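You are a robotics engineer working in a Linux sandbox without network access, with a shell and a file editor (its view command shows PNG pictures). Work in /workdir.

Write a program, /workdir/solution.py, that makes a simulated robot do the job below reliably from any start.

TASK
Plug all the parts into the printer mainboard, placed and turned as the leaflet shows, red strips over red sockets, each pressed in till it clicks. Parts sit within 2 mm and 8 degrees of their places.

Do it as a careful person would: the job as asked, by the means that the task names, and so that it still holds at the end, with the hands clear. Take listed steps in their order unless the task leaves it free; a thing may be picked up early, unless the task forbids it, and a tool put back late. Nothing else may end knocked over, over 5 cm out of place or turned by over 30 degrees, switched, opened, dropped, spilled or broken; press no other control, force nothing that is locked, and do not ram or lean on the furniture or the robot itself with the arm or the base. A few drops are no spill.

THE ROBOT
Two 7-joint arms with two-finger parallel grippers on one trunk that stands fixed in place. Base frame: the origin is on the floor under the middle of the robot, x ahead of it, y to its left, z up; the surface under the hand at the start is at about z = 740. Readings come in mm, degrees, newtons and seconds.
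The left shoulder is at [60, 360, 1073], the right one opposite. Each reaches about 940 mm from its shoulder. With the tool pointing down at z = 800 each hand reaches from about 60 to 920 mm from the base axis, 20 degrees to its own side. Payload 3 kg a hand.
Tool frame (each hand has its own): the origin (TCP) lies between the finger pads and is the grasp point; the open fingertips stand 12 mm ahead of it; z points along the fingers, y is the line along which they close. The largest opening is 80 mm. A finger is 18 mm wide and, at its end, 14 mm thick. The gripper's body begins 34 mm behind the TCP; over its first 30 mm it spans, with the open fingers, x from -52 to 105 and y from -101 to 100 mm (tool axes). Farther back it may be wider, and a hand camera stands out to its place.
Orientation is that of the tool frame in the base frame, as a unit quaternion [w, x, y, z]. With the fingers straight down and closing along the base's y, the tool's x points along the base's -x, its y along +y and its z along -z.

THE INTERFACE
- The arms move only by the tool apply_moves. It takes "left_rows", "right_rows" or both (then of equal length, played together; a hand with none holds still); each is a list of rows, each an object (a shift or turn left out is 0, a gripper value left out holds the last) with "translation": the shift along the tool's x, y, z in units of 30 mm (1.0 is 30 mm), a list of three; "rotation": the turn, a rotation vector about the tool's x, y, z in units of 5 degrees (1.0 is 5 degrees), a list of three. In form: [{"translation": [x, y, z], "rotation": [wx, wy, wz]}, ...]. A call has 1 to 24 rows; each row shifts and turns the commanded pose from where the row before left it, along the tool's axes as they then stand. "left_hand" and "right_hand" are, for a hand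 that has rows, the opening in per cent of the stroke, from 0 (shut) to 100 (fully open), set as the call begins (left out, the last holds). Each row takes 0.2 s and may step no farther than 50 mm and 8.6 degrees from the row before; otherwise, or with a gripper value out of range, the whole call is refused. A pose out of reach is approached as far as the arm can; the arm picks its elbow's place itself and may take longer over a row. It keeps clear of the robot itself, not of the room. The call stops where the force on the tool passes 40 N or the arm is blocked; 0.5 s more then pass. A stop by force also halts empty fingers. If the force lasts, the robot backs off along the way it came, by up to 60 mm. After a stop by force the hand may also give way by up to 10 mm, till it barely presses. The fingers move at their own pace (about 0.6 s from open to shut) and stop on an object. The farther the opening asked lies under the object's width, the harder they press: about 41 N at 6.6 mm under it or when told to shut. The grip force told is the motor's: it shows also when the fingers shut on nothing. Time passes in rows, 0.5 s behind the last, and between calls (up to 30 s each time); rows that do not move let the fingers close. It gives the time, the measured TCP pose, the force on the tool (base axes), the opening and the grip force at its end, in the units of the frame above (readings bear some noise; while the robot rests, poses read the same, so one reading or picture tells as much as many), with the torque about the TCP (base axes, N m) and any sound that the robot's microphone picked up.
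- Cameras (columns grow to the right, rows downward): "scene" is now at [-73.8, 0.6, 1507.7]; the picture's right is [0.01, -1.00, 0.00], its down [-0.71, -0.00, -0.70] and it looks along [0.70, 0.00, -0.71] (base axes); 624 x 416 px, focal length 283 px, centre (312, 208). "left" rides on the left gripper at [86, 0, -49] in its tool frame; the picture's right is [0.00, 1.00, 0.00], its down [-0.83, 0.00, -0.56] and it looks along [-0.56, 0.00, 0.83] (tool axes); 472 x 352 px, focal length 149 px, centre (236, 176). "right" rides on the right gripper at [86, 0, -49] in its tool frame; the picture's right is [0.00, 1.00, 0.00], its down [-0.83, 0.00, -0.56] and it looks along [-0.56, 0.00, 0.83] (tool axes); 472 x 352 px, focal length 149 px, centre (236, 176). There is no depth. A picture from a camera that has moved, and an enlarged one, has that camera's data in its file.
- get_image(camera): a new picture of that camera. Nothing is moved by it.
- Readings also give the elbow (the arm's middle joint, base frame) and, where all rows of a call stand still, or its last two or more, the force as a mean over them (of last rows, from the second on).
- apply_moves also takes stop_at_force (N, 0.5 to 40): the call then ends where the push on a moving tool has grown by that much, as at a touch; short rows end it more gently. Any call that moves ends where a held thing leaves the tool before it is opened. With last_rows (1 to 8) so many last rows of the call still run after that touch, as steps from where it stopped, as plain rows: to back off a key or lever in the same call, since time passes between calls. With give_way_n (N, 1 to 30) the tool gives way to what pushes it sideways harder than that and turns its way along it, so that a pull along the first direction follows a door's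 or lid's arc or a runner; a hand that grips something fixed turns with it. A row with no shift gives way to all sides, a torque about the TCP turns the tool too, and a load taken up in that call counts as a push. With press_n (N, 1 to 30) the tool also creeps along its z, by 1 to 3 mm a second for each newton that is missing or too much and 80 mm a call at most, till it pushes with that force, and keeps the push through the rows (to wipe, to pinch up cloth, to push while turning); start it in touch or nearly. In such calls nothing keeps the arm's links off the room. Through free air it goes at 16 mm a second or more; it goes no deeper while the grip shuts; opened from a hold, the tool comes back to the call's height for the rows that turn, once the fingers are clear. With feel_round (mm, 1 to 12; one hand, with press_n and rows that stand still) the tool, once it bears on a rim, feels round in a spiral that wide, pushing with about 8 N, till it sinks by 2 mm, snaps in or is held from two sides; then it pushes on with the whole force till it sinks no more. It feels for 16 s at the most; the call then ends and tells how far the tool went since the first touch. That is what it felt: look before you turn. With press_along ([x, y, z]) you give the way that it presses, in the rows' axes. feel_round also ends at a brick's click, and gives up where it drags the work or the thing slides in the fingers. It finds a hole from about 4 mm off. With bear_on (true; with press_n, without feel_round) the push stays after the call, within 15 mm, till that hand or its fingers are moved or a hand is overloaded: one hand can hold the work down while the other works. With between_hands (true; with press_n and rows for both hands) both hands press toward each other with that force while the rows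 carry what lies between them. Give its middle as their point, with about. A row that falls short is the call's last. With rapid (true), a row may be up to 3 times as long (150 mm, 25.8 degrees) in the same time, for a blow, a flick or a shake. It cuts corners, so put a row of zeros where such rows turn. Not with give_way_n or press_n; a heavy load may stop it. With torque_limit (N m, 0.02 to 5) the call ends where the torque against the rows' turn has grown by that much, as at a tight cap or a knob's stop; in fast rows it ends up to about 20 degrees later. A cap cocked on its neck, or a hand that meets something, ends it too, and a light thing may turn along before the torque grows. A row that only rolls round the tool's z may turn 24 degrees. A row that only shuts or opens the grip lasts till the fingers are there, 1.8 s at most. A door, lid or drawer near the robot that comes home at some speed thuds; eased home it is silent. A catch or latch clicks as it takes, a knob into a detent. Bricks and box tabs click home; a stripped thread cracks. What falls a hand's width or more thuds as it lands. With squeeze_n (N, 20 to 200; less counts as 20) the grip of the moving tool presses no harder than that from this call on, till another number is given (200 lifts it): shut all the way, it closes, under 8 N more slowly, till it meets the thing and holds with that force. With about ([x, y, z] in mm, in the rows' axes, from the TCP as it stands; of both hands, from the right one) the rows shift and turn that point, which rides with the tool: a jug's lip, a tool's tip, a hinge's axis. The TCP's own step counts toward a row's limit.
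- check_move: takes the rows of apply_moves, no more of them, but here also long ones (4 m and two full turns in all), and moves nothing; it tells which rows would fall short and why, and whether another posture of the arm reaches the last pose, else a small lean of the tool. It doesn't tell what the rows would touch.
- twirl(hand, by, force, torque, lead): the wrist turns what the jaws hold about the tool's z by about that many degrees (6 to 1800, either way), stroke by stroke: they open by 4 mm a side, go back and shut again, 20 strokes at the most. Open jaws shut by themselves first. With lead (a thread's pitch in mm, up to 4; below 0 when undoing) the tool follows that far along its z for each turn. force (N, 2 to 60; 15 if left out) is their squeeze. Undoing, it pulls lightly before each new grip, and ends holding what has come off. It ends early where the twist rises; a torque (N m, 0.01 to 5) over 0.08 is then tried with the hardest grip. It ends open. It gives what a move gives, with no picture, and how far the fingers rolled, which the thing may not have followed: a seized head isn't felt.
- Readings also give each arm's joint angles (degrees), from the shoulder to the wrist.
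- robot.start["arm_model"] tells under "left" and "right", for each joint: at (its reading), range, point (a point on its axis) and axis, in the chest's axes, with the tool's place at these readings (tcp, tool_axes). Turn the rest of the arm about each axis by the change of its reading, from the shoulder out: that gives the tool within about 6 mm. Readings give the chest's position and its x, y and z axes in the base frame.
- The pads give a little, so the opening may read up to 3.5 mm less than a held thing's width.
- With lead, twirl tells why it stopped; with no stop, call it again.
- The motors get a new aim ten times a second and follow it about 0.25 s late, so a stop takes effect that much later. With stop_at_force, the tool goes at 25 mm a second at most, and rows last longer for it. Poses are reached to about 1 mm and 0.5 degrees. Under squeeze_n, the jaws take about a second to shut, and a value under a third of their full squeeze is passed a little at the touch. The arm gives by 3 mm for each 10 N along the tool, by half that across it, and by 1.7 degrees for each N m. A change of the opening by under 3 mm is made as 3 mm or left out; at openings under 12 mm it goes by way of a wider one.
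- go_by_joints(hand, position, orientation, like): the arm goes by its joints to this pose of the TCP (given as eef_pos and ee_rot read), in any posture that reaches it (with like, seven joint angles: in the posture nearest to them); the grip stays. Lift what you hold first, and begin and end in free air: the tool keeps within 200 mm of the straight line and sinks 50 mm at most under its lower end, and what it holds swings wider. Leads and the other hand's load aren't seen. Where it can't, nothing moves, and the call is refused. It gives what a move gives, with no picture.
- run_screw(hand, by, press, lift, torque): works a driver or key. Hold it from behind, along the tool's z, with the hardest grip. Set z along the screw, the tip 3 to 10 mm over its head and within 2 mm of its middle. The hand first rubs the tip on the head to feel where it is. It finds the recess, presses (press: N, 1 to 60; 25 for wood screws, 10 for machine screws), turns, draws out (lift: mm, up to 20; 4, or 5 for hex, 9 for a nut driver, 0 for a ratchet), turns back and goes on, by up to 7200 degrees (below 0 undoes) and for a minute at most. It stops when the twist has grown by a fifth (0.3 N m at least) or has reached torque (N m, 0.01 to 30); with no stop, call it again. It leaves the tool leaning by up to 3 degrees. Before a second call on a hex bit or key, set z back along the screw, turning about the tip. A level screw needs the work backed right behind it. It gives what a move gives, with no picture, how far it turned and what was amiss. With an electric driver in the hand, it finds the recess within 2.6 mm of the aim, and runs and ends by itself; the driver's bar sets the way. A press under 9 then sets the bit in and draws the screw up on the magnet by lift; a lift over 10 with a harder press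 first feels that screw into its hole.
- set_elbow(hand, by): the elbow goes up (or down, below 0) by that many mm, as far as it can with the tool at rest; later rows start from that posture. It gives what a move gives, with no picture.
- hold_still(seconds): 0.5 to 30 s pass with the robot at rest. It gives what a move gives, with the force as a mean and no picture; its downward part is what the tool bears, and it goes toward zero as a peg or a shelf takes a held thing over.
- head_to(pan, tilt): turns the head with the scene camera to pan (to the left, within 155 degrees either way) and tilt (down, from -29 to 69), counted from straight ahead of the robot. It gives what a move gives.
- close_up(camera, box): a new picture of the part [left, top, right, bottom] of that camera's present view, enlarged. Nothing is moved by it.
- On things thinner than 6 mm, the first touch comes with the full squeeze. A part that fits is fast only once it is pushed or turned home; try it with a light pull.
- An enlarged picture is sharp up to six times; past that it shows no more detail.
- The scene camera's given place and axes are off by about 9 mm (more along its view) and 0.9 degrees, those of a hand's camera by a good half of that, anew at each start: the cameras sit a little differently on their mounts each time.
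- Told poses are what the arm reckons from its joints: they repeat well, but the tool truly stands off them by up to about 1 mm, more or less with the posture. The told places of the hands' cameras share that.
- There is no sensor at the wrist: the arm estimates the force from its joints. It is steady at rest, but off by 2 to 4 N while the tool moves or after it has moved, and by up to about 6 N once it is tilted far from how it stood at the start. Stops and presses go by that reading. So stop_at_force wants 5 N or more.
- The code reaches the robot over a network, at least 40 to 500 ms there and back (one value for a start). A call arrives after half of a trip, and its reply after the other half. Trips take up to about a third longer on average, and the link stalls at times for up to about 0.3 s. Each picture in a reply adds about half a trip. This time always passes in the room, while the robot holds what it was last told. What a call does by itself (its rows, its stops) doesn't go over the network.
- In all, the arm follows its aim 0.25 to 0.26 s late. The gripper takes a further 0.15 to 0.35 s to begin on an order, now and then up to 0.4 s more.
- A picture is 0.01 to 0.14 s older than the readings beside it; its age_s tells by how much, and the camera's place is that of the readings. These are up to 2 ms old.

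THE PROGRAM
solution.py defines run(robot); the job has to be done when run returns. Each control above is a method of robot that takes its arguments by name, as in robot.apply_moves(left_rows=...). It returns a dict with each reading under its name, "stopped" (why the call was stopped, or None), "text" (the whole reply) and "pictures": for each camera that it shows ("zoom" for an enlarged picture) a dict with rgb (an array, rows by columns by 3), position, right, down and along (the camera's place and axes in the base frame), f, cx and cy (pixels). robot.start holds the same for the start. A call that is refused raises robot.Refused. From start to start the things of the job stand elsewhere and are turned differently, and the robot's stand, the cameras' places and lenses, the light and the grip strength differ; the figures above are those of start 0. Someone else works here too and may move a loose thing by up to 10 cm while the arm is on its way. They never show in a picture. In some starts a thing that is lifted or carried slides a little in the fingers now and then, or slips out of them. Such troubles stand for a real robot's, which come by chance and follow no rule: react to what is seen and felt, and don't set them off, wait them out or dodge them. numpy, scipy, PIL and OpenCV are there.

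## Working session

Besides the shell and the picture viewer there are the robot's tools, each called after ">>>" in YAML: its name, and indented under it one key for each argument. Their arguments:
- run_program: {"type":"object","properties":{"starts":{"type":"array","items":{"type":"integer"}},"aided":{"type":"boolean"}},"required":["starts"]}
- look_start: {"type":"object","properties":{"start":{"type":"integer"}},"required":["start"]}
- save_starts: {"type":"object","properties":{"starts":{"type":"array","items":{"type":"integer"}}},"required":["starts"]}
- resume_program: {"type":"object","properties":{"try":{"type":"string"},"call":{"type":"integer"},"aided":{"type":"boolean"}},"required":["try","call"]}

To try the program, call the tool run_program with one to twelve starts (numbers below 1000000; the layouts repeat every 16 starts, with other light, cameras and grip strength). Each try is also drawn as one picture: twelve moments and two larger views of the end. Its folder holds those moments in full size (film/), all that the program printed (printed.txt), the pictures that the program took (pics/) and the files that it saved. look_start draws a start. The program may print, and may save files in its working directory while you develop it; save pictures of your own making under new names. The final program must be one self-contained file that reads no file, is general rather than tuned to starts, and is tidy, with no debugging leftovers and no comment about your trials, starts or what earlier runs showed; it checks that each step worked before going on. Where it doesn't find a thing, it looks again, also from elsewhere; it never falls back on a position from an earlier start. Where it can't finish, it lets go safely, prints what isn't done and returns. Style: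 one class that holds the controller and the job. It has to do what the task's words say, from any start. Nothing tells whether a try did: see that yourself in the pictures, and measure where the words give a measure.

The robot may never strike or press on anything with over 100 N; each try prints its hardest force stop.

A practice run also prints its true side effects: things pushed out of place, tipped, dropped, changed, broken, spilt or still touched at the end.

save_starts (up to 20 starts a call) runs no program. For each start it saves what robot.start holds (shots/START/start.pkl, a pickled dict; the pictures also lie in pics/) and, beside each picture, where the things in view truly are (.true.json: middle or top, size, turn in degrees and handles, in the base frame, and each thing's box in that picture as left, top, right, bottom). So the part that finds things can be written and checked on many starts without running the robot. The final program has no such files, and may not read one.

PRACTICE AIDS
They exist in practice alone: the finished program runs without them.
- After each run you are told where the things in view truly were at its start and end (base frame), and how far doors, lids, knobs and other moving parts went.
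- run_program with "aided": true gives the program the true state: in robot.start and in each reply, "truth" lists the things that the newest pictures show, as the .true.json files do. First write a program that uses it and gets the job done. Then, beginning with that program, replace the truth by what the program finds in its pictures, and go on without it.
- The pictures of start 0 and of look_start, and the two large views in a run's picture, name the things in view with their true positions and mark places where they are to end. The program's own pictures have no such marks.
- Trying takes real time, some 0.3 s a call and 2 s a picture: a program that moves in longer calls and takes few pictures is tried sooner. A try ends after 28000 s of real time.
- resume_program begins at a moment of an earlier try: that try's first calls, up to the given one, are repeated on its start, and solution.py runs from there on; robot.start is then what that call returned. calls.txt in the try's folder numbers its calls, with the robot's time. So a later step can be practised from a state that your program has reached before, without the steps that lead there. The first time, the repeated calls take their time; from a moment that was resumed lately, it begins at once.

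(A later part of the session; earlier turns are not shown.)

View /workdir/runs/017_start74/film.png

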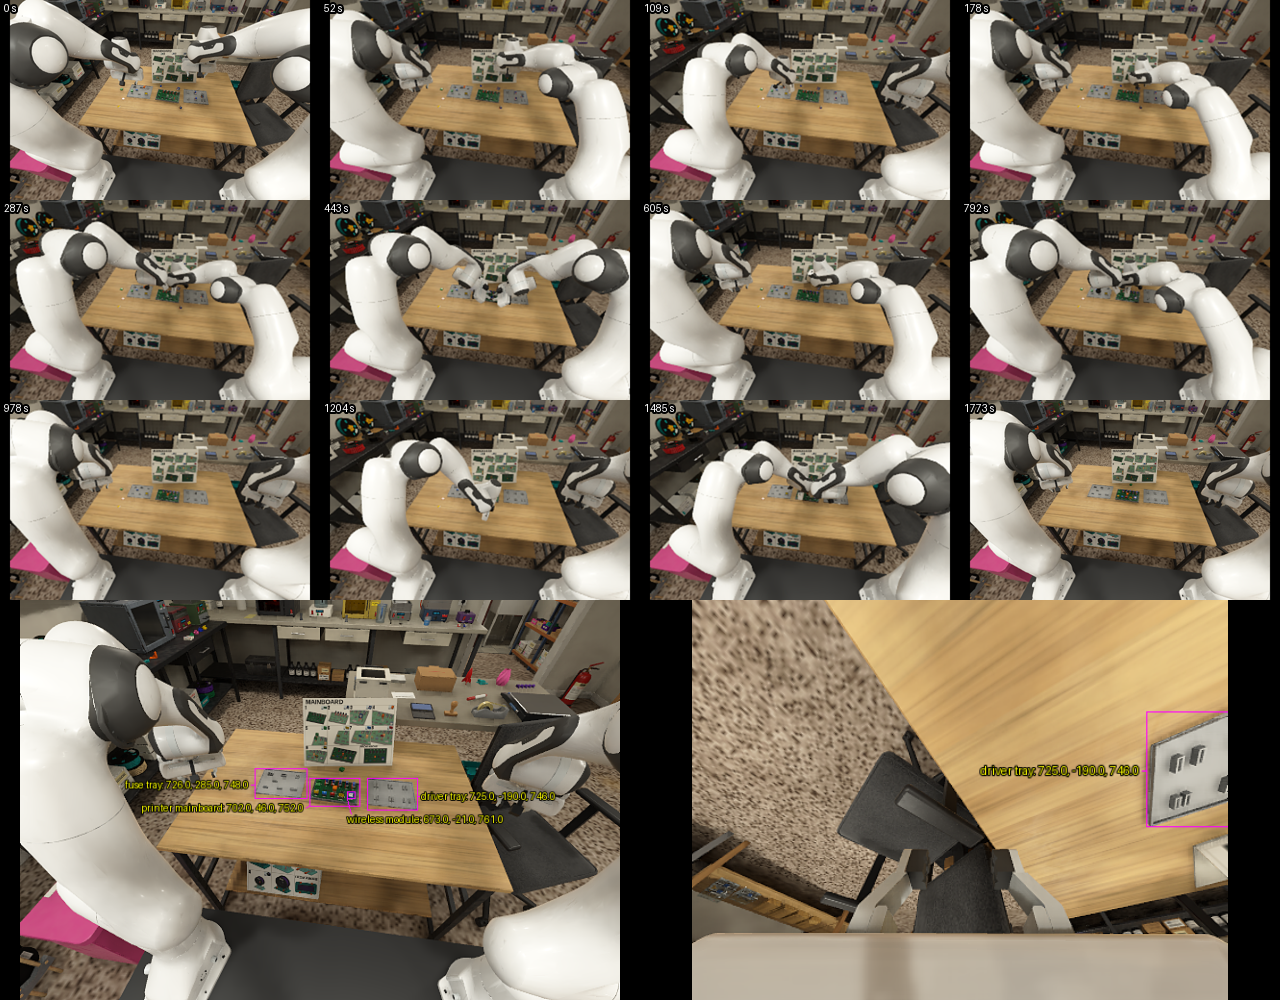

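```bash
cd /workdir; python3 dev/brief.py runs/017_start70 160 305 | grep -v -E 'elbow|short' | cut -c1-170 | head -70
```

```text
[161 318] gripped 13.00 14.00 36.90 [-0.5 -0.8 2.4]
[164 322] in hand 1 stepper driver 0.80 13.00 [ 0.11 -0.06 -0.03] [ 0.1 0.12 -0.19] along -0.11
[164 322] PLUG stepper driver right 1 0 20
[165 329] REPLY None stopped in row 24 (right hand): the held thing left the tool; the commanded pose is now the measured one
[165 329] SETBACK stepper driver Run a move was stopped: stopped in row 24 (right hand): the held thing left the tool; the commanded pose is now the measured one
[171 339] rough [(array([632., 39.]), -88), (array([830., 10.]), -88), (array([680., 292.]), -97), (array([ 673., -187.]), -95)]
[174 347] refit mainboard 0.68 [(0.68), (0.68), (0.67), (0.65), (0.67), (0.68)] [ 0.54 -0.31 -0.01] [ 0.06 0.01 -0.19]
[176 351] refit leaflet 0.86 [(0.86), (0.86), (0.86), (0.86), (0.86), (0.86)] [-6.09 -0.24 0.84] [ 0.1 0.1 -3.18]
[178 355] refit fuse tray 0.73 [(0.73), (0.46), (0.47), (0.46), (0.3), (0.47)] [ 2.2 -4.74 -0.39] [ 0.05 -0. 6.77]
[181 361] refit driver tray 0.76 [(0.76), (0.76), (0.73), (0.76), (0.47), (0.35)] [ 2.01 1.77 -0.47] [-0.02 0.07 5.65]
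[181 361] fixtures [(array([631.5, 38.3, 740. ]), (-88.6)), (array([829.9, 16.3, 740.8]), (-90.8)), (array([674.8, 290.4, 739.6]), (-90.2)), (array([ 674.5, -189.3, 739.5
[184 371] refit mainboard 0.67 [(0.67), (0.67), (0.66), (0.64), (0.67), (0.66)] [-0.05 0.15 0.27] [0.02 0.01 0.02]
[188 378] inspect blue [639.75 52.88 766.29] [('stepper driver', (0.59), 201)]
[188 378] -> stepper driver [640.41 60.21 761.61] 104.59
[188 378] PICK stepper driver [ 484.32 -196.63 747.22] right 11.50 28.40 [ 3.85 0. -4.06] [-0.96 0. 0.28] [-0.02 0. -1. ]
[192 391] again stepper driver 0.76 183.96 [ 0.35 0.18 -0.08] [-0.12 0.06 0.36]
[197 401] approached [0.12 0.15 0.56]
[198 401] again stepper driver 0.66 144.80 [-0.76 0.08 -0.77] [-0.01 -0. -0.07]
[200 404] gripped 20.00 20.40 37.20 [ 0.1 0. -0.1]
[203 409] in hand 1 stepper driver 0.58 20.00 [ 1.64 -0.07 -1.44] [ 0.33 -1.08 -0.11] along -2.13
[203 409] PASS stepper driver right 0.00 [ 0. 0.79 -0.61]
[206 415] in hand 1 stepper driver 0.55 20.00 [1.64 0.05 0.35] [-0.15 2.75 -0.02] along -1.28
[208 420] again stepper driver 0.71 205.37 [ 0.14 -3.19 -0.94] [ 0.61 0.07 -0.14]
[213 430] approached [-0.44 -0.03 -1.53]
[214 430] again stepper driver 0.51 201.70 [-0. -1.71 -0.02] [1.01 0.12 0.13]
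[216 433] gripped 13.00 14.00 37.30 [0.9 4.3 5. ]
[221 442] in hand 1 stepper driver 0.66 13.00 [ 2.6 0. -1.93] [ 0.36 -0.12 0.23] along -3.24
[221 442] PLUG stepper driver left 1 0 20
[224 446] refit mainboard 0.72 [(0.72)] [-0.03 0.19 0.35] [ 0.02 -0.28 -0.03]
[227 450] refit mainboard 0.72 [(0.72)] [ 0.03 -0.04 -0.42] [-0.01 -0. 0.01]
[228 450] side 0.60 [-0.51 0.54 -0.13] [ 0.08 -0.01 0.45]
[228 450] in hand 2 stepper driver 0.72 13.00 [ 1.44 -0.08 -0.99] [-0.37 -1.07 -0.01] along -1.75
[231 455] refit mainboard 0.66 [(0.66)] [-0.28 0.28 -0.02] [ 0.07 0.1 -0.03]
[232 455] side 0.62 [-0.74 -0.02 -0.07] [-0.03 -0.01 0.46]
[232 455] in hand 2 stepper driver 0.74 13.00 [ 0.13 0.03 -0.06] [ 0.02 0.13 -0.1 ] along -0.14
[233 460] place [(16.0), (16.0), (16.0), (16.0), (16.0), (16.0), (16.0), (16.0), (16.0), (16.0), (16.0), (16.0)]
[233 460] PUT DOWN stepper driver [441.12 149.98 767.16] [ 0. 0. -1.]
[238 474] approached [-0.38 0.32 0.07]
[243 481] refit mainboard 0.69 [(0.69), (0.69), (0.68), (0.66), (0.68), (0.69)] [ 0.17 -0.25 -0.12] [-0.11 0.16 0.04]
[247 489] inspect blue [441.31 150.6 756.07] [('stepper driver', (0.7), 287)]
[247 489] -> stepper driver [440.65 150.51 751.25] 0.00
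[247 489] PICK stepper driver [440.65 150.51 751.25] left 16.00 22.00 [ 0. 0. 17.4] [ 0. 0. -1.] [ 0. 0. -1.]
[249 494] again stepper driver 0.70 255.02 [-0.26 -0.3 -0.23] [ 0.06 -0.82 -0.25]
[255 505] approached [ 0.25 -0.2 0.06]
[256 505] again stepper driver 0.69 246.21 [ 0.24 0.07 -0.14] [ 0.07 -0.36 0.11]
[258 508] gripped 13.00 14.00 37.00 [-0.3 0.4 -0.2]
[261 511] in hand 1 stepper driver 0.71 13.00 [-0.74 0.05 0.5 ] [-0.31 -0.22 -0.05] along 0.89
[261 511] place [(16.0), (16.0), (16.0), (16.0), (16.0), (16.0), (16.0), (16.0), (16.0), (16.0), (16.0), (16.0)]
[261 511] PUT DOWN stepper driver [439.57 150.04 763.49] [-0.01 -0.01 -1. ]
[267 523] approached [ 0.27 0.46 -0.51]
[272 530] refit mainboard 0.69 [(0.69), (0.69), (0.67), (0.66), (0.68), (0.69)] [-0.16 -0.17 -0.19] [-0.01 0.01 0.03]
[276 538] inspect blue [439.68 150. 756.47] [('stepper driver', (0.74), 318)]
[276 538] -> stepper driver [439.24 150.02 751.25] 0.00
[276 538] PICK stepper driver [439.24 150.02 751.25] left 16.00 22.00 [ 0. 0. 17.4] [ 0. 0. -1.] [ 0. -0. -1.]
[278 542] again stepper driver 0.70 258.27 [ 0.25 -0.03 -0.25] [ 0.01 -0.78 -0.05]
[284 553] approached [ 0.34 -0.11 0.24]
[285 553] again stepper driver 0.62 247.57 [ 0. -0.25 0.11] [-0.11 -0.44 0.19]
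[287 556] gripped 13.00 14.00 36.70 [-1.7 -0.2 -0.7]
[290 560] in hand 1 stepper driver 0.73 13.00 [-0.96 0.06 0.6 ] [-0.11 0.21 -0.12] along 1.13
[290 560] place [(16.0), (16.0), (16.0), (16.0), (16.0), (16.0), (16.0), (16.0), (16.0), (16.0), (16.0), (16.0)]
[290 560] PUT DOWN stepper driver [439.7 149.99 763. ] [-0.01 -0. -1. ]
[294 569] approached [ 0.2 0.11 -0.5 ]
[299 577] refit mainboard 0.69 [(0.69), (0.69), (0.68), (0.66), (0.68), (0.69)] [-0.13 0.22 0.08] [ 0.01 0. -0.04]
[303 584] inspect blue [439.78 150.43 756.51] [('stepper driver', (0.68), 272)]
[303 584] -> stepper driver [439.22 150.35 751.25] 0.00
[303 584] PICK stepper driver [439.22 150.35 751.25] left 16.00 22.00 [ 0. 0. 17.4] [ 0. 0. -1.] [ 0. -0. -1.]
[305 589] again stepper driver 0.70 257.69 [ 0.12 -0.18 -0.32] [ 0.03 -0.8 0.24]
```

```bash
cd /workdir; cat dev/replay.py; cat dev/c_match.py dev/d_search.py
```

```text
"""replay.py RUN_DIR: runs solution.py (dev build) on the recorded replies; output goes to /tmp/replay."""
import sys,os,pickle,importlib.util
import numpy as np
class End(BaseException): pass
class Replay:
    class Refused(Exception): pass
    def __init__(s,log): s.log=log; s.start=log[0][2]; s.k=0
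    def __getattr__(s,n):
        def f(**k):
            s.k+=1
            if s.k>=len(s.log) or s.log[s.k][0]!=n: raise End('diverged at %d: %s'%(s.k,n))
            return s.log[s.k][2]
        return f
def load():
    spec=importlib.util.spec_from_file_location('solution','/workdir/solution.py'); m=importlib.util.module_from_spec(spec); spec.loader.exec_module(m); return m
if __name__=='__main__':
    log=pickle.load(open(sys.argv[1]+'/log.pkl','rb')); os.makedirs('/tmp/replay',exist_ok=True); os.chdir('/tmp/replay'); os.environ['VERBOSE']='1'
    load().run(Replay(log))
from a_geom import *
# ---------------------------------------------------------------- fitting shapes to pictures

BACKGROUND, HIDDEN = -1, -2


def make_view(picture, camera, board=None):
    """A picture with its lens, its camera's pose and, if known, the board's."""
    lens = np.array([[picture["f"], 0, picture["cx"] - 0.5], [0, picture["f"], picture["cy"] - 0.5], [0, 0, 1]])
    return Record(rgb=picture["rgb"].astype(np.float32), lens=lens, camera=camera, board=board, cache={})


def told_camera(picture):
    axes = np.array([picture["right"], picture["down"], picture["along"]], float).T
    return pose(picture["position"], Rotation.from_matrix(axes).as_matrix())


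def project(view, points):
    q = apply(inverse(view.camera), points) @ view.lens.T
    return q[..., :2] / np.maximum(q[..., 2:], 1e-3)


def sight(view, pixels):
    """Directions of the lines of sight through these pixels."""
    pixels = np.asarray(pixels, float)
    rays = np.concatenate([pixels, np.ones_like(pixels[..., :1])], -1) @ np.linalg.inv(view.lens).T
    return unit(rays @ view.camera[:3, :3].T)


def on_level(view, pixels, z):
    """Where the lines of sight through these pixels reach the height z."""
    rays, eye = sight(view, pixels), view.camera[:3, 3]
    return eye + rays * ((z - eye[2]) / np.minimum(rays[..., 2:], -1e-3))


def in_picture(view, pixels, border=0.0):
    return np.all((pixels >= border) & (pixels <= np.array(view.rgb.shape[1::-1]) - 1 - border), -1)


def cast(shape, T, view, pixels):
    """For each pixel the shape's nearest face, or BACKGROUND, and its inverse depth."""
    to_camera = inverse(view.camera) @ T
    normals = shape.planes[:, :3] @ to_camera[:3, :3].T
    height = shape.planes[:, 3] - normals @ to_camera[:3, 3]
    ramps = -normals @ np.linalg.inv(view.lens) / np.where(np.abs(height) < 1e-9, 1e-9, height)[:, None]
    outline = project(view, apply(T, shape.corners))
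    lows, highs = np.minimum.reduceat(outline, shape.starts), np.maximum.reduceat(outline, shape.starts)
    face, nearness = np.full(len(pixels), BACKGROUND), np.zeros(len(pixels))
    u, v = np.ascontiguousarray(pixels.T)
    if not len(pixels):
        return face, nearness
    for k in np.flatnonzero(np.all((highs > pixels.min(0)) & (lows < pixels.max(0)), 1)):
        faces = shape.ranges[k]
        front = height[faces] > 0
        inside = np.flatnonzero((u > lows[k, 0]) & (u < highs[k, 0]) & (v > lows[k, 1]) & (v < highs[k, 1]))
        if not len(inside) or not front.any():
            continue
        w = ramps[faces, :1] * u[inside] + ramps[faces, 1:2] * v[inside] + ramps[faces, 2:]
        enter = w[front].min(0)
        hit = (enter > w[~front].max(0)) & (enter > nearness[inside])
        face[inside[hit]] = faces.start + np.flatnonzero(front)[w[front][:, hit].argmin(0)]
        nearness[inside[hit]] = enter[hit]
    return face, nearness


def seen_faces(shape, T, view, pixels, others=()):
    """The face that shows at each pixel; HIDDEN where one of the other things is in front."""
    flat = pixels.reshape(-1, 2)
    face, nearness = cast(shape, T, view, flat)
    for other, place in others:
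        cover = cast(other, place, view, flat)[1]
        face[(face >= 0) & (cover > nearness)] = HIDDEN
    return face.reshape(pixels.shape[:-1])


def edge_samples(shape, T, view, spacing, others):
    """Points on the shape's visible edges, with their pixels and the edges' normals in the picture."""
    eye = apply(inverse(T), view.camera[:3, 3])
    front = shape.planes[:, :3] @ eye + shape.planes[:, 3] > 0
    edges = shape.edges[front[shape.edges[:, 2]] | front[shape.edges[:, 3]]]
    ends = project(view, apply(T, shape.corners))[edges[:, :2]]
    length = norm(ends[:, 1] - ends[:, 0])
    counts = np.minimum(np.floor(length / spacing + 0.2), 60).astype(int)
    which = np.repeat(np.arange(len(edges)), counts)
    share = (np.arange(len(which)) - np.repeat(np.cumsum(counts) - counts, counts) + 0.5) / counts[which]
    edges, run = edges[which], unit(ends[which, 1] - ends[which, 0])
    points = shape.corners[edges[:, 0]] * (1 - share[:, None]) + shape.corners[edges[:, 1]] * share[:, None]
    pixels, normals = project(view, apply(T, points)), run[:, ::-1] * [1, -1]
    keep = np.flatnonzero(in_picture(view, pixels, 6))
    sides = seen_faces(shape, T, view, pixels[keep, None] + normals[keep, None] * [[-0.1], [0.1]], others)
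    own = (sides[:, :, None] == edges[keep, None, 2:]).any((1, 2))
    shades = np.where(sides >= 0, shape.shades[sides], sides)
    keep = keep[own & (shades[:, 0] != shades[:, 1]) & (sides != HIDDEN).all(1)]
    spans = (length[which] / counts[which] * norm(points - eye) / view.lens[0, 0])[keep]
    return Record(points=points[keep], pixels=pixels[keep], normals=normals[keep], spans=spans)


def expected_profiles(shape, faces, profiles):
    """Paints lines across the edges: a colour for each kind of face, and local colours for the background."""
    labels = np.where(faces >= 0, shape.shades[faces], faces)
    change = np.ones(labels.shape, bool)
    change[:, 1:] = labels[:, 1:] != labels[:, :-1]
    stretch = np.cumsum(change).reshape(labels.shape) - 1
    borders = change.astype(np.float32)
    borders[:, 0] = 0
    trust = (1e-3 + np.exp(-25 * gaussian_filter1d(borders, 3.0, axis=1, mode="constant"))).ravel()
    group = np.where(labels >= 0, labels, shape.shades.max() + 1 + stretch).ravel()
    sums = np.stack([np.bincount(group, trust * channel) for channel in profiles.reshape(-1, 3).T], 1)
    colours = sums / np.maximum(np.bincount(group, trust), 1e-9)[:, None]
    return colours[group].reshape(profiles.shape).astype(np.float32)


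def match_edges(shape, T, view, scale, others=()):
    """How far each visible edge point lies from its edge in the picture, and how well the two agree."""
    found = edge_samples(shape, T, view, 3 + 2 * scale, others)
    count = len(found.points)
    found.offsets, found.quality, found.contrast = np.zeros((3, count))
    if not count:
        return found
    if scale not in view.cache:
        view.cache[scale] = cv2.GaussianBlur(view.rgb, (0, 0), 0.7 * scale)
    half, reach, step = 9, 9, 0.5 * scale
    along = (np.arange(-half - reach, half + reach) + 0.5) * step
    lines = (found.pixels[:, None] + found.normals[:, None] * along[:, None]).astype(np.float32)
    beside = (found.normals[:, None, ::-1] * [1, -1] * 1.2 * scale).astype(np.float32)
    profiles = sum(cv2.remap(view.cache[scale], lines + k * beside, None, cv2.INTER_LINEAR,
                             borderMode=cv2.BORDER_REPLICATE) for k in (-1, 0, 1)) / 3
    faces = seen_faces(shape, T, view, lines.astype(float), others)
    painted = expected_profiles(shape, faces, profiles)
    wanted = np.diff(gaussian_filter1d(painted, np.hypot(0.7 * scale, 0.9) / step, axis=1, mode="nearest"), axis=1)
    wanted, slopes = wanted[:, reach:-reach], np.diff(profiles, axis=1)
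    window = np.exp(-0.5 * (np.arange(1 - half, half) / 4.0) ** 2).astype(np.float32)
    energy = (wanted ** 2).sum(2) @ window
    shifted = np.lib.stride_tricks.sliding_window_view(slopes, 2 * half - 1, axis=1)
    product = np.einsum("ndct,ntc->nd", shifted, wanted * window[:, None], optimize=True)
    power = np.lib.stride_tricks.sliding_window_view((slopes ** 2).sum(2), 2 * half - 1, axis=1) @ window
    agreement = 2 * product / (energy[:, None] + power + 2.0)
    best = np.argmax(agreement[:, 1:-1] * (1 - 0.3 * (np.arange(1 - reach, reach) / reach) ** 2), 1) + 1
    likeness = product / np.sqrt(power + 0.25 * energy[:, None] + 2.0)
    low, mid, high = (likeness[np.arange(count), best + k] for k in (-1, 0, 1))
    nudge = np.clip(0.5 * (high - low) / np.maximum(2 * mid - low - high, 1e-6), -1, 1)
    found.offsets = (best - reach + nudge) * step
    found.quality = np.clip(agreement[np.arange(count), best], 0, 1)
    found.contrast = energy / (energy + 25.0) * (faces[:, half + reach - 5:half + reach + 5] != HIDDEN).all(1)
    return found


def edge_jacobian(view, points, normals, centre):
    """Pixels of edge movement for each mm of shift and each degree of turn about the centre."""
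    q = apply(inverse(view.camera), points)
    pull = np.c_[normals, -(normals * q[:, :2]).sum(1) / q[:, 2]] * view.lens[0, 0] / q[:, 2:]
    pull = pull @ view.camera[:3, :3].T
    return np.c_[pull, np.radians(np.cross(points - centre, pull))]


def fit(shape, T, views, scales=(4, 4, 2, 2, 1, 1, 1), others=(), prior=None):
    """Moves the shape till its edges lie on those in the views.

    prior is (pose, spread): six spreads, for the shift along and the turn about the base's axes.
    Gives the pose, with the share and the length of the edges that are found in place.
    """
    share = length = 0.0
    for scale in scales:
        matches = [(view, match_edges(shape, T, view, scale, others)) for view in views]
        weights = np.concatenate([m.contrast * m.quality ** 2 for _, m in matches])
        if weights.sum() < 4:
            return Record(pose=T, share=0.0, length=0.0)
        centre = T[:3, 3]
        J = np.vstack([edge_jacobian(view, apply(T, m.points), m.normals, centre) for view, m in matches]) / scale
        offsets = np.concatenate([m.offsets for _, m in matches]) / scale
        stiffness, pull = np.diag([0.5] * 3 + [0.05] * 3), np.zeros(6)
        if prior is not None:
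            belief = np.diag(4.0 / np.square(prior[1]))
            stiffness = stiffness + belief
            pull = belief @ np.r_[prior[0][:3, 3] - centre, rotvec(prior[0] @ inverse(T))]
        step = np.zeros(6)
        for width in (4.0, 2.5, 1.5, 1.0, 0.7, 0.7):
            robust = weights / (1 + ((offsets - J @ step) / width) ** 2) ** 2
            step = np.linalg.solve(J.T @ (J * robust[:, None]) + stiffness, J.T @ (robust * offsets) + pull)
        T = pose(centre + step[:3], turn(*step[3:])[:3, :3] @ T[:3, :3])
        contrast = np.concatenate([m.contrast for _, m in matches])
        placed = contrast * np.concatenate([m.quality for _, m in matches]) * np.exp(-0.5 * (offsets - J @ step) ** 2)
        share = placed.sum() / contrast.sum()
        length = placed @ np.concatenate([m.spans for _, m in matches]) / len(views)
    return Record(pose=T, share=share, length=length)
from b_models import *
from c_match import *
# ---------------------------------------------------------------- finding shapes by their colours

# Ranges of hue, saturation and value, and how much a match counts.
COLOURS = {
    "red": ((343, 372), (0.45, 2), (0.12, 2), 1.0),
    "orange": ((13, 35), (0.62, 2), (0.15, 2), 1.0),
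    "yellow": ((39, 66), (0.63, 2), (0.20, 2), 1.0),
    "gold": ((28, 62), (0.56, 2), (0.15, 2), 0.3),
    "green": ((88, 150), (0.30, 2), (0.10, 2), 1.0),
    "board": ((95, 175), (0.25, 2), (0.08, 2), 1.0),
    "dark": ((110, 175), (0.35, 2), (0.05, 0.55), 1.0),
    "pale": ((85, 165), (0.15, 0.55), (0.30, 2), 1.0),
    "blue": ((190, 250), (0.36, 2), (0.08, 2), 1.0),
    "black": (None, (-1, 0.60), (-1, 0.30), 1.0),
    "grey": (None, (-1, 0.24), (0.25, 2), 0.7),
    "metal": (None, (-1, 0.28), (-1, 2), 0.7),
}
COLOUR_NAMES = list(COLOURS)
ALIKE = {"gold": ("yellow", "orange"), "green": ("mark",)}


def sphere_points(count):
    z = 1 - (2 * np.arange(count) + 1) / count
    angle = np.arange(count) * np.pi * (3 - np.sqrt(5))
    return np.c_[np.sqrt(1 - z ** 2) * np.cos(angle), np.sqrt(1 - z ** 2) * np.sin(angle), z]


DIRECTIONS = sphere_points(200)


def colour_maps(view):
    """For each colour, how surely each pixel has it; on the board, only what is brighter than it counts as green."""
    if "colours" not in view.cache:
        smooth = cv2.GaussianBlur(view.rgb, (0, 0), 0.7) / 255
        hue, saturation, value = cv2.split(cv2.cvtColor(np.clip(smooth, 0, 1), cv2.COLOR_RGB2HSV))

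        def within(x, span, soft):
            return np.clip(0.5 + np.minimum(x - span[0], span[1] - x) / soft, 0, 1)

        maps = []
        for hues, saturations, values, _ in COLOURS.values():
            sure = within(saturation, saturations, 0.12) * within(value, values, 0.1)
            if hues:
                sure *= within(wrap(hue - np.mean(hues)) + np.mean(hues), hues, 6)
            maps.append(sure)
        if view.board is not None:
            green = maps[COLOUR_NAMES.index("green")]
            rows, columns = np.nonzero(green)
            flat = apply(inverse(view.board), on_level(view, np.c_[columns, rows], TABLE + 12))[:, :2]
            on_board = tuple(np.c_[rows, columns][np.all(np.abs(flat) < BOARD.half + 4, 1)].T)
            if len(on_board[0]):
                green[on_board] *= within(value[on_board], (1.5 * np.median(value[on_board]), 2), 0.06)
        view.cache["colours"] = np.array(maps, np.float32)
    return view.cache["colours"]


def colour_map(view, colour):
    return colour_maps(view)[COLOUR_NAMES.index(colour)]


def evidence(view, blur, doubt):
    """For each colour, what it says for a pose that a pixel should have it; a common colour says little."""
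    key = ("evidence", blur, doubt)
    if key not in view.cache:
        layers = []
        for sure, (*_, weight) in zip(colour_maps(view), COLOURS.values()):
            layer = weight * (sure * (1 - sure.mean()) - doubt * (1 - sure))
            layers.append(cv2.copyMakeBorder(cv2.GaussianBlur(layer, (0, 0), blur), 1, 1, 1, 1, cv2.BORDER_CONSTANT))
        view.cache[key] = np.array(layers)
    return view.cache[key]


def surface(shape, count=700):
    """Points on the shape's skin with their colours, and the area each shows toward each direction."""
    if not hasattr(shape, "skin"):
        random = np.random.default_rng(0)
        triangles, faces = [], []
        for cloud, own in zip(shape.clouds, shape.ranges):
            hull = ConvexHull(cloud)
            triangles.append(cloud[hull.simplices])
            faces.append(own.start + np.argmax(hull.equations[:, :3] @ shape.planes[own, :3].T, 1))
        triangles, faces = np.vstack(triangles), np.concatenate(faces)
        areas = norm(np.cross(triangles[:, 1] - triangles[:, 0], triangles[:, 2] - triangles[:, 0])) / 2
        chosen = np.searchsorted(np.cumsum(areas), (np.arange(2 * count) + 0.5) / (2 * count) * areas.sum())
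        points = np.einsum("nk,nkc->nc", random.dirichlet([1, 1, 1], len(chosen)), triangles[chosen])
        normals = shape.planes[faces[chosen], :3]
        shown = np.maximum(DIRECTIONS @ normals.T, 0) * areas.sum() / len(chosen)
        for own in shape.ranges:
            height = (points + 0.003 * normals) @ shape.planes[own, :3].T + shape.planes[own, 3]
            rate = (DIRECTIONS @ shape.planes[own, :3].T)[:, None] + 1e-9
            reach = -height / rate
            shown *= np.where(rate < 0, reach, 0).max(2) >= np.where(rate > 0, reach, np.inf).min(2)
        keep = shown.mean(0) > 0.15 * shown.mean()
        colours = np.array([COLOUR_NAMES.index(name.split()[0]) for name in shape.colours[faces[chosen]]])
        shape.skin = Record(points=points[keep].astype(np.float32), colours=colours[keep],
                            shown=shown[:, keep].astype(np.float32), middle=points.mean(0))
    return shape.skin


def shown_areas(skin, poses, view):
    toward = view.camera[:3, 3] - poses[:, :3, :3] @ skin.middle - poses[:, :3, 3]
    return skin.shown[np.argmax(np.einsum("kij,ki->kj", poses[:, :3, :3], toward) @ DIRECTIONS.T, 1)]


def colour_scores(shape, poses, views, blur):
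    """For each pose, the area in mm2 that has the expected colours less the area that has not."""
    skin = surface(shape)
    total = np.zeros(len(poses))
    for view in views:
        to_pixels = (view.lens @ (inverse(view.camera) @ poses)[:, :3]).astype(np.float32)
        distance = norm(apply(poses[0], skin.middle) - view.camera[:3, 3])
        layers = evidence(view, max(0.5 * round(2 * blur * view.lens[0, 0] / distance), 0.5), shape.doubt)
        for chunk in np.array_split(np.arange(len(poses)), 1 + len(poses) // 400):
            q = to_pixels[chunk, :, :3] @ skin.points.T + to_pixels[chunk, :, 3:]
            depth = np.maximum(q[:, 2], 1)
            u = np.clip(q[:, 0] / depth + 1.5, 0, layers.shape[2] - 1).astype(int)
            v = np.clip(q[:, 1] / depth + 1.5, 0, layers.shape[1] - 1).astype(int)
            total[chunk] += (layers[skin.colours, v, u] * shown_areas(skin, poses[chunk], view)).sum(1)
    return total / len(views)


def climb(shape, T, views, spread, blur, rounds=8, tries=80):
    """A random search round the pose for the best colour score; spread is in base axes."""
    random = np.random.default_rng(0)
    middle, spread = surface(shape).middle, np.array(spread, float)
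    for k in range(rounds):
        steps = random.normal(size=(tries, 6)) * spread * 0.78 ** k
        steps[0] = 0
        poses = np.tile(np.eye(4), (tries, 1, 1))
        poses[:, :3, :3] = Rotation.from_rotvec(steps[:, 3:], degrees=True).as_matrix() @ T[:3, :3]
        poses[:, :3, 3] = apply(T, middle) + steps[:, :3] - poses[:, :3, :3] @ middle
        step = steps[np.argsort(-colour_scores(shape, poses, views, blur))[:tries // 12]].mean(0)
        axes = turn(*step[3:])[:3, :3] @ T[:3, :3]
        T = pose(apply(T, middle) + step[:3] - axes @ middle, axes)
    return T, colour_scores(shape, T[None], views, blur)[0]


def patches(mask, least):
    """The pixels of each connected patch, the largest first."""
    count, labels, stats, _ = cv2.connectedComponentsWithStats(mask.astype(np.uint8))
    found = []
    for k in np.argsort(-stats[1:, 4]) + 1:
        left, top, width, height, area = stats[k]
        if area >= least:
            found.append(np.argwhere(labels[top:top + height, left:left + width] == k)[:, ::-1] + [left, top])
    return found


def all_turns():
    turns = [Rotation.align_vectors([[0, 0, 1]], [up])[0] for up in sphere_points(130)]
    yaws = Rotation.from_euler("z", np.arange(0, 360, 18)[:, None], degrees=True)
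    return np.vstack([(yaws * tilt).as_matrix() for tilt in turns])


TURNS = all_turns()


def search(kind, colour, centre, views, keep):
    """Likely poses of a part whose colour is seen round the centre: lying in each of its ways, or turned anyhow."""
    skin = surface(kind.shape)
    main = skin.colours == COLOUR_NAMES.index(colour)
    lying = [np.array([(turn(z=yaw) @ rest)[:3, :3] for yaw in range(0, 360, 10)]) for rest in kind.rests]
    found = []
    for turns, count, tilt in [(TURNS, keep, 9)] + [(turns, 2, 0) for turns in lying]:
        poses = np.tile(np.eye(4), (len(turns), 1, 1))
        poses[:, :3, :3], poses[:, :3, 3] = turns, centre
        areas = sum(shown_areas(skin, poses, view)[:, main] for view in views) + 1e-6
        poses[:, :3, 3] -= np.einsum("kij,kj->ki", turns, areas @ skin.points[main] / areas.sum(1, keepdims=True))
        scores = colour_scores(kind.shape, poses, views, 1.0)
        for _ in range(count):
            best = np.argmax(scores)
            scores[np.einsum("kij,ij->k", turns, turns[best]) > 1 + 2 * np.cos(np.radians(40))] = -np.inf
            found.append(climb(kind.shape, poses[best], views, [1.5] * 3 + [tilt, tilt, 9], 0.6, rounds=7, tries=60))
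    return [T for T, _ in sorted(found, key=lambda entry: -entry[1])[:keep]]


def search_standing(fixture, views, middle, reach, yaws):
    """The poses on the table, within reach of the middle, where a fixture's colours agree best."""
    steps = np.arange(-reach, reach + 1, 20.0)
    spots = np.array([(middle[0] + x, middle[1] + y, TABLE) for x in steps[np.abs(steps) < 330] for y in steps])
    poses = np.array([turn(z=yaw) for yaw in yaws]).repeat(len(spots), 0)
    poses[:, :3, 3] = np.tile(spots, (len(yaws), 1))
    scores = colour_scores(fixture.whole, poses, views, 8.0)
    found = []
    for _ in range(3):
        best = poses[np.argmax(scores)]
        scores[norm(poses[:, :3, 3] - best[:3, 3]) < 70] = -np.inf
        found.append(climb(fixture.whole, best, views, [8, 8, 0, 0, 0, 4], 2.0))
    return [T for T, _ in sorted(found, key=lambda entry: -entry[1])]


def fit_standing(fixture, T, views, scales, others=(), play=0.5):
    """Fits a fixture that stands level on the table, give or take the play in mm and degrees."""
    level = pose([*T[:2, 3], TABLE], turn(z=heading(T[:, 0]))[:3, :3])
    return fit(fixture.shape, T, views, scales, others, (level, [20, 20, 2 * play, play / 3, play / 3, 10]))


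def rate(kind, T, views, scales, others, prior=None, floor=TABLE):
    """Fits a part, and rates the result by its edges and by its colours."""
    found = fit(kind.shape, T, views, scales, others, prior)
    found.kind, found.colours = kind, colour_scores(kind.shape, found.pose[None], views, 0.3)[0]
    sunk = max(floor - 1.5 - apply(found.pose, kind.shape.corners)[:, 2].min(), 0)
    found.merit = found.share * (found.length + 0.5 * max(found.colours, 0)) / (1 + sunk / 5)
    return found


def best_of(fits):
    return max(fits, key=lambda found: found.merit)


def recognise(kind, guesses, views, others):
    """The best fit of a kind of part from these guesses, and from the poses that look much like the best."""
    rough = sorted((rate(kind, T, views, (4, 3, 2), others) for T in guesses), key=lambda found: -found.merit)
    rough = rough[:2] + [rate(kind, rough[0].pose @ twin, views, (4, 3, 2), others) for twin in kind.twins]
    rough.sort(key=lambda found: -found.merit)
    return best_of(rate(kind, found.pose, views, (2, 2, 1, 1), others) for found in rough[:3])


def fit_held(kind, guesses, views, others):
    """The best fit of a part that may have slid or swung between the fingers; all is in the tool's frame."""
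    def tried(T, scales):
        found = rate(kind, T, views, scales, others, (T, [4, 0.5, 4, 1.5, 8, 1.5]), -np.inf)
        found.merit = found.share * found.length
        return found

    best = best_of(tried(T, scales) for T in guesses for scales in ((2, 2, 1, 1), (4, 3, 2, 2, 1, 1)))
    start, best.merit = best.pose, 1.05 * best.merit
    near = [(x, 0, 0) for x in (-2.5, 2.5)] + [(0, z, 0) for z in (-2.5, 2.5)] + [(0, 0, swing) for swing in (-10, 10)]
    for slides in (near, itertools.product((-5, 0, 5), (-4, 0, 4, 8), (-40, -20, 0, 20, 40))):
        rough = [tried(shift(x, 0, z) @ turn(y=swing) @ start, (4, 3, 2)) for x, z, swing in slides]
        rough.sort(key=lambda found: -found.merit)
        best = best_of([best] + [tried(found.pose, (2, 2, 1, 1)) for found in rough[:2]])
        if best.share > 0.5:
            break
    return best


def colour_spots(view, colour, things):
    """Patches of a colour that none of the known things accounts for: their middles and sizes in mm2."""
    mask = cv2.morphologyEx((colour_map(view, colour) > 0.5).astype(np.uint8), cv2.MORPH_CLOSE, np.ones((3, 3)))
    pixels = np.argwhere(mask)[:, ::-1].astype(float)
    covered = np.zeros_like(mask)
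    for thing in things:
        face = cast(thing.kind.whole, thing.pose, view, pixels)[0]
        alike = np.array([bool({*name.split()} & {colour, *ALIKE.get(colour, ())}) for name in thing.kind.whole.colours])
        own = (face >= 0) & (alike[face] | (thing.kind is LEAFLET))
        covered[tuple(pixels[own, ::-1].astype(int).T)] = 1
    per_mm = view.lens[0, 0] / norm(on_level(view, np.array(mask.shape[::-1]) / 2, TABLE) - view.camera[:3, 3])
    covered = cv2.dilate(covered, np.ones((2 * int(2.5 * per_mm) + 1,) * 2, np.uint8))
    spots = []
    for patch in patches(mask > covered, 8):
        point = on_level(view, patch.mean(0), TABLE + 10)
        area = len(patch) * (apply(inverse(view.camera), point)[2] / view.lens[0, 0]) ** 2
        if 20 < area < 1500:
            spots.append(Record(colour=colour, point=point, area=area, ray=sight(view, patch.mean(0)), view=view))
    return spots


def crossing(spots):
    """The point nearest to the lines of sight to these spots, drawn lightly to the height of a lying part."""
    across = [np.eye(3) - np.outer(spot.ray, spot.ray) for spot in spots] + [np.diag([0, 0, 0.01])]
    through = [spot.view.camera[:3, 3] for spot in spots] + [spots[0].point]
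    return np.linalg.solve(sum(across), sum(A @ point for A, point in zip(across, through)))


def table_edges(view):
    """The near edge (x) and the right and left ones (y) of the table, from a picture that shows them."""
    xs, ys = np.arange(540, 0, -5.0), np.arange(-900, 901, 5.0)
    grid = project(view, np.stack(np.broadcast_arrays(xs[:, None], ys, TABLE), -1)).astype(np.float32)
    rgb = cv2.remap(cv2.GaussianBlur(view.rgb, (0, 0), 1), grid, None, cv2.INTER_LINEAR)
    tint = rgb / (rgb.sum(2, keepdims=True) + 1)
    wood = norm(tint - np.median(tint[:20, np.abs(ys) < 300], (0, 1))) < 0.045
    rows = np.argmax(np.cumsum(wood[:, np.abs(ys) < 420].mean(1) - 0.7))
    across = np.cumsum(wood[:rows + 1].mean(0) - 0.4)
    return Record(near=xs[rows], right=ys[np.argmin(across)], left=ys[np.argmax(across)])
```

```bash
cd /workdir; cat runs/01[3-7]_start*/debug.txt | grep REPLY | sed -E 's/^\[[0-9]+ [0-9]+\] REPLY //' | sed -E 's/row [0-9]+/row N/; s/(left|right) hand/X hand/' | cut -c1-110 | sort | uniq -c | sort -rn | head -20; grep -l -E 'REPLY .*pop' runs/*/debug.txt; cat dev/tools.py | head -40; python3 dev/brief.py runs/017_start76 | cut -c1-190 | head -50
```

```text
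    326 snap 
     13 None stopped in row N (X hand): the held thing left the tool; the commanded pose is now the measured one
     12 None stopped in row N (X hand): the force on the tool changed by as much as was asked; the commanded pose now 
      4 thud stopped in row N (X hand): the held thing left the tool; the commanded pose is now the measured one
      2 None stopped in row N (X hand): the force on the tool passed its limit at 40 N (the readings are from after th
      2 None stopped in row N (X hand): the force on the tool changed by as much as was asked (hand on the other arm);
      1 thud 
      1 pop 
      1 None stopped in row N (X hand): the force on the tool passed its limit at 47 N (the readings are from after th
runs/017_start74/debug.txt
import json,cv2,numpy as np,glob,pickle
np.set_printoptions(precision=2,suppress=True,linewidth=200)
def loadpic(f):
    d=json.load(open(f.replace('.png','.json')))
    for k in('position','right','down','along'): d[k]=np.array(d[k],float)
    d['rgb']=cv2.imread(f)[:,:,::-1].copy(); return d
def loadlog(d): return pickle.load(open(glob.glob(d+'/log.pkl')[0],'rb'))
def rect(p,O,U,V,ur,vr,s=6,grid=10,C=None,A=None):
    C=p['position'] if C is None else C
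    A=np.array([p['right'],p['down'],p['along']]) if A is None else A
    u,v=np.meshgrid(np.arange(ur[0],ur[1],1/s),np.arange(vr[1],vr[0],-1/s))
    P=np.array(O)+u[...,None]*np.array(U)+v[...,None]*np.array(V)
    q=(P-C)@A.T
    im=cv2.remap(p['rgb'],(p['f']*q[...,0]/q[...,2]+p['cx']-.5).astype('f4'),(p['f']*q[...,1]/q[...,2]+p['cy']-.5).astype('f4'),cv2.INTER_CUBIC)[:,:,::-1].copy()
    if grid:
        ov=im.copy()
        for g in np.arange(np.ceil(ur[0]/grid)*grid,ur[1],grid):
            x=int(round((g-ur[0])*s)); cv2.line(ov,(x,0),(x,im.shape[0]),(255,0,255),1); cv2.putText(im,'%g'%g,(x+1,10),0,.35,(255,255,255),1);cv2.putText(ov,'%g'%g,(x+1,10),0,.35,(255,255,255),1)
        for g in np.arange(np.ceil(vr[0]/grid)*grid,vr[1],grid):
            y=int(round((vr[1]-g)*s)); cv2.line(ov,(0,y),(im.shape[1],y),(255,0,255),1); cv2.putText(im,'%g'%g,(0,y-1),0,.35,(255,255,255),1);cv2.putText(ov,'%g'%g,(0,y-1),0,.35,(255,255,255),1)
        im=cv2.addWeighted(im,.55,ov,.45,0)
    return im
def montage(ims,cols,out):
    H=max(i.shape[0] for i in ims);W=max(i.shape[1] for i in ims)
    M=np.zeros(((len(ims)+cols-1)//cols*H,cols*W,3),np.uint8)
    for k,i in enumerate(ims): M[k//cols*H:k//cols*H+i.shape[0],k%cols*W:k%cols*W+i.shape[1]]=i
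    cv2.imwrite(out,M)
def overlay(shape,T,view,others=(),z=2,matches=None,crop=None):
    from c_match import edge_samples
    im=cv2.resize(view.rgb.clip(0,255).astype('u1')[:,:,::-1],None,fx=z,fy=z,interpolation=cv2.INTER_CUBIC)
    e=edge_samples(shape,T,view,2.5,others)
    P=((e.pixels+.5)*z-.5).round().astype(int)
    for u,v in P:
        if z>=3: im[v:v+2,u:u+2]=(255,0,255)
        else: im[v,u]=(255,0,255)
    if crop and len(P):
        c=(P.min(0)+P.max(0))//2; h=int(crop*z//2); c=np.clip(c,h,np.maximum(h,np.array(im.shape[1::-1])-h))
        im=im[c[1]-h:c[1]+h,c[0]-h:c[0]+h]
    return np.ascontiguousarray(im[::-1,::-1])
def calibrate_params(build,P,items,free,scales=(2,2,1,1,1),anchor=0.3,verbose=True):

98/197s stepp [637 -89 757] right 16.00 plug (T 0.23) OK[-0.33 0.17 -0.11] 
144/257s stepp [713 -90 757] right 14.71 plug (T 0.22) OK[-0.37 0.27 -0.07] 
195/329s stepp [490 10 747] right 11.40 pass plug (T -0.09) OK[ 0.36 0.04 -0.12] 
264/433s stepp [ 822 -151 747] right 11.40 pass plug (T 0.28) OK[ 0.25 0.12 -0.05] 
332/534s stepp [872 -81 747] right 2.71 3 put 
359/592s stepp [436 -45 747] right 11.50 pass plug (F 5.85) OFFSET (T 0.11) OK[ 0.18 0.07 -0.14] 
449/713s wirel [560 -63 746] right 12.24 plug (T 0.07) OK[-0.3 0.24 -0.02] 
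496/776s heate [521 485 747] left 11.14 2 pass plug (T -0.16) OK[-0.03 -0.32 0.19] 
566/883s termi [564 498 746] left 4 32.09 put 
596/944s termi [444 54 746] right 11.17 pass plug (T -0.32) OK[ 0.43 -0.01 -0.01] 
669/1050s termi [537 375 746] left 4 32.09 put 
700/1107s termi [444 54 746] right 11.17 pass plug (T 0.09) OK[ 0.26 -0.03 -0.01] 
772/1213s yello [731 562 742] left 4 27.33 put 
803/1272s yello [444 51 742] right 8.09 2 pass plug (T 0.81) OK[-0.17 0.54 0.03] 
875/1410s blue [676 421 755] left 16.00 1 plug (T 0.21) OK[0.06 0.3 0.02] 
927/1484s red [748 295 751] left 4 27.33 put 
957/1539s red [441 51 742] left 8.39 26 pass plug (T 0.28) OK[-0.02 0.51 0.03] 
1020/1630s memor [634 328 759] left 16.00 1 plug put 
1140/1826s memor [755 391 755] left 4 32.00 
 1142 !! memory card Run the memory card isn't where it was 
 1281 !! memory card Run no memory card is found that can be taken 
1439/2328s memor [440 51 756] left 16.00 1 plug (T -0.63) OK[-0.42 0.75 0.01]
```

```bash
cd /workdir; for s in 71 72 73 75 78 81; do d=runs/017_start$s; echo "=== $s"; python3 dev/brief.py $d | cut -c1-170 | grep -v -E '^$|^[0-9]+/[0-9]+s [a-z]+ +\[[^]]*\] (left|right) [0-9. ]+((pass )?plug \(T [-0-9.]+\) OK\[[^]]*\]|put) *$' | head -12; done
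```

```text
=== 71
330/436s stepp [731 -11 747] right 3.59 3 
 343 !! stepper driver Run a move was stopped: stopped in row 7 (right hand): the held thing left 
847/1084s red [688 187 749] left 3.11 29 
 850 !! red fuse Run the red fuse isn't where it was 
=== 72
=== 73
394/522s wirel [ 872 -263 746] right 1.51 5 plug put 
=== 75
904/1212s red [821 252 742] left 6.20 23 pass 
 934 !! red fuse Run the red fuse has left the right hand 
=== 78
98/222s stepp [ 586 -190 756 ] right 16.00 plug (F 5.10) OFFSET (T -0.09) OK[-0.23 0.08 -0.09] 
467/777s heate [462 187 747] left 11.14 2 
 470 !! heater relay Run the heater relay isn't where it was 
935/1660s memor [585 227 759] left 16.00 1 
 944 !! memory card Run the memory card isn't where it was 
=== 81
```

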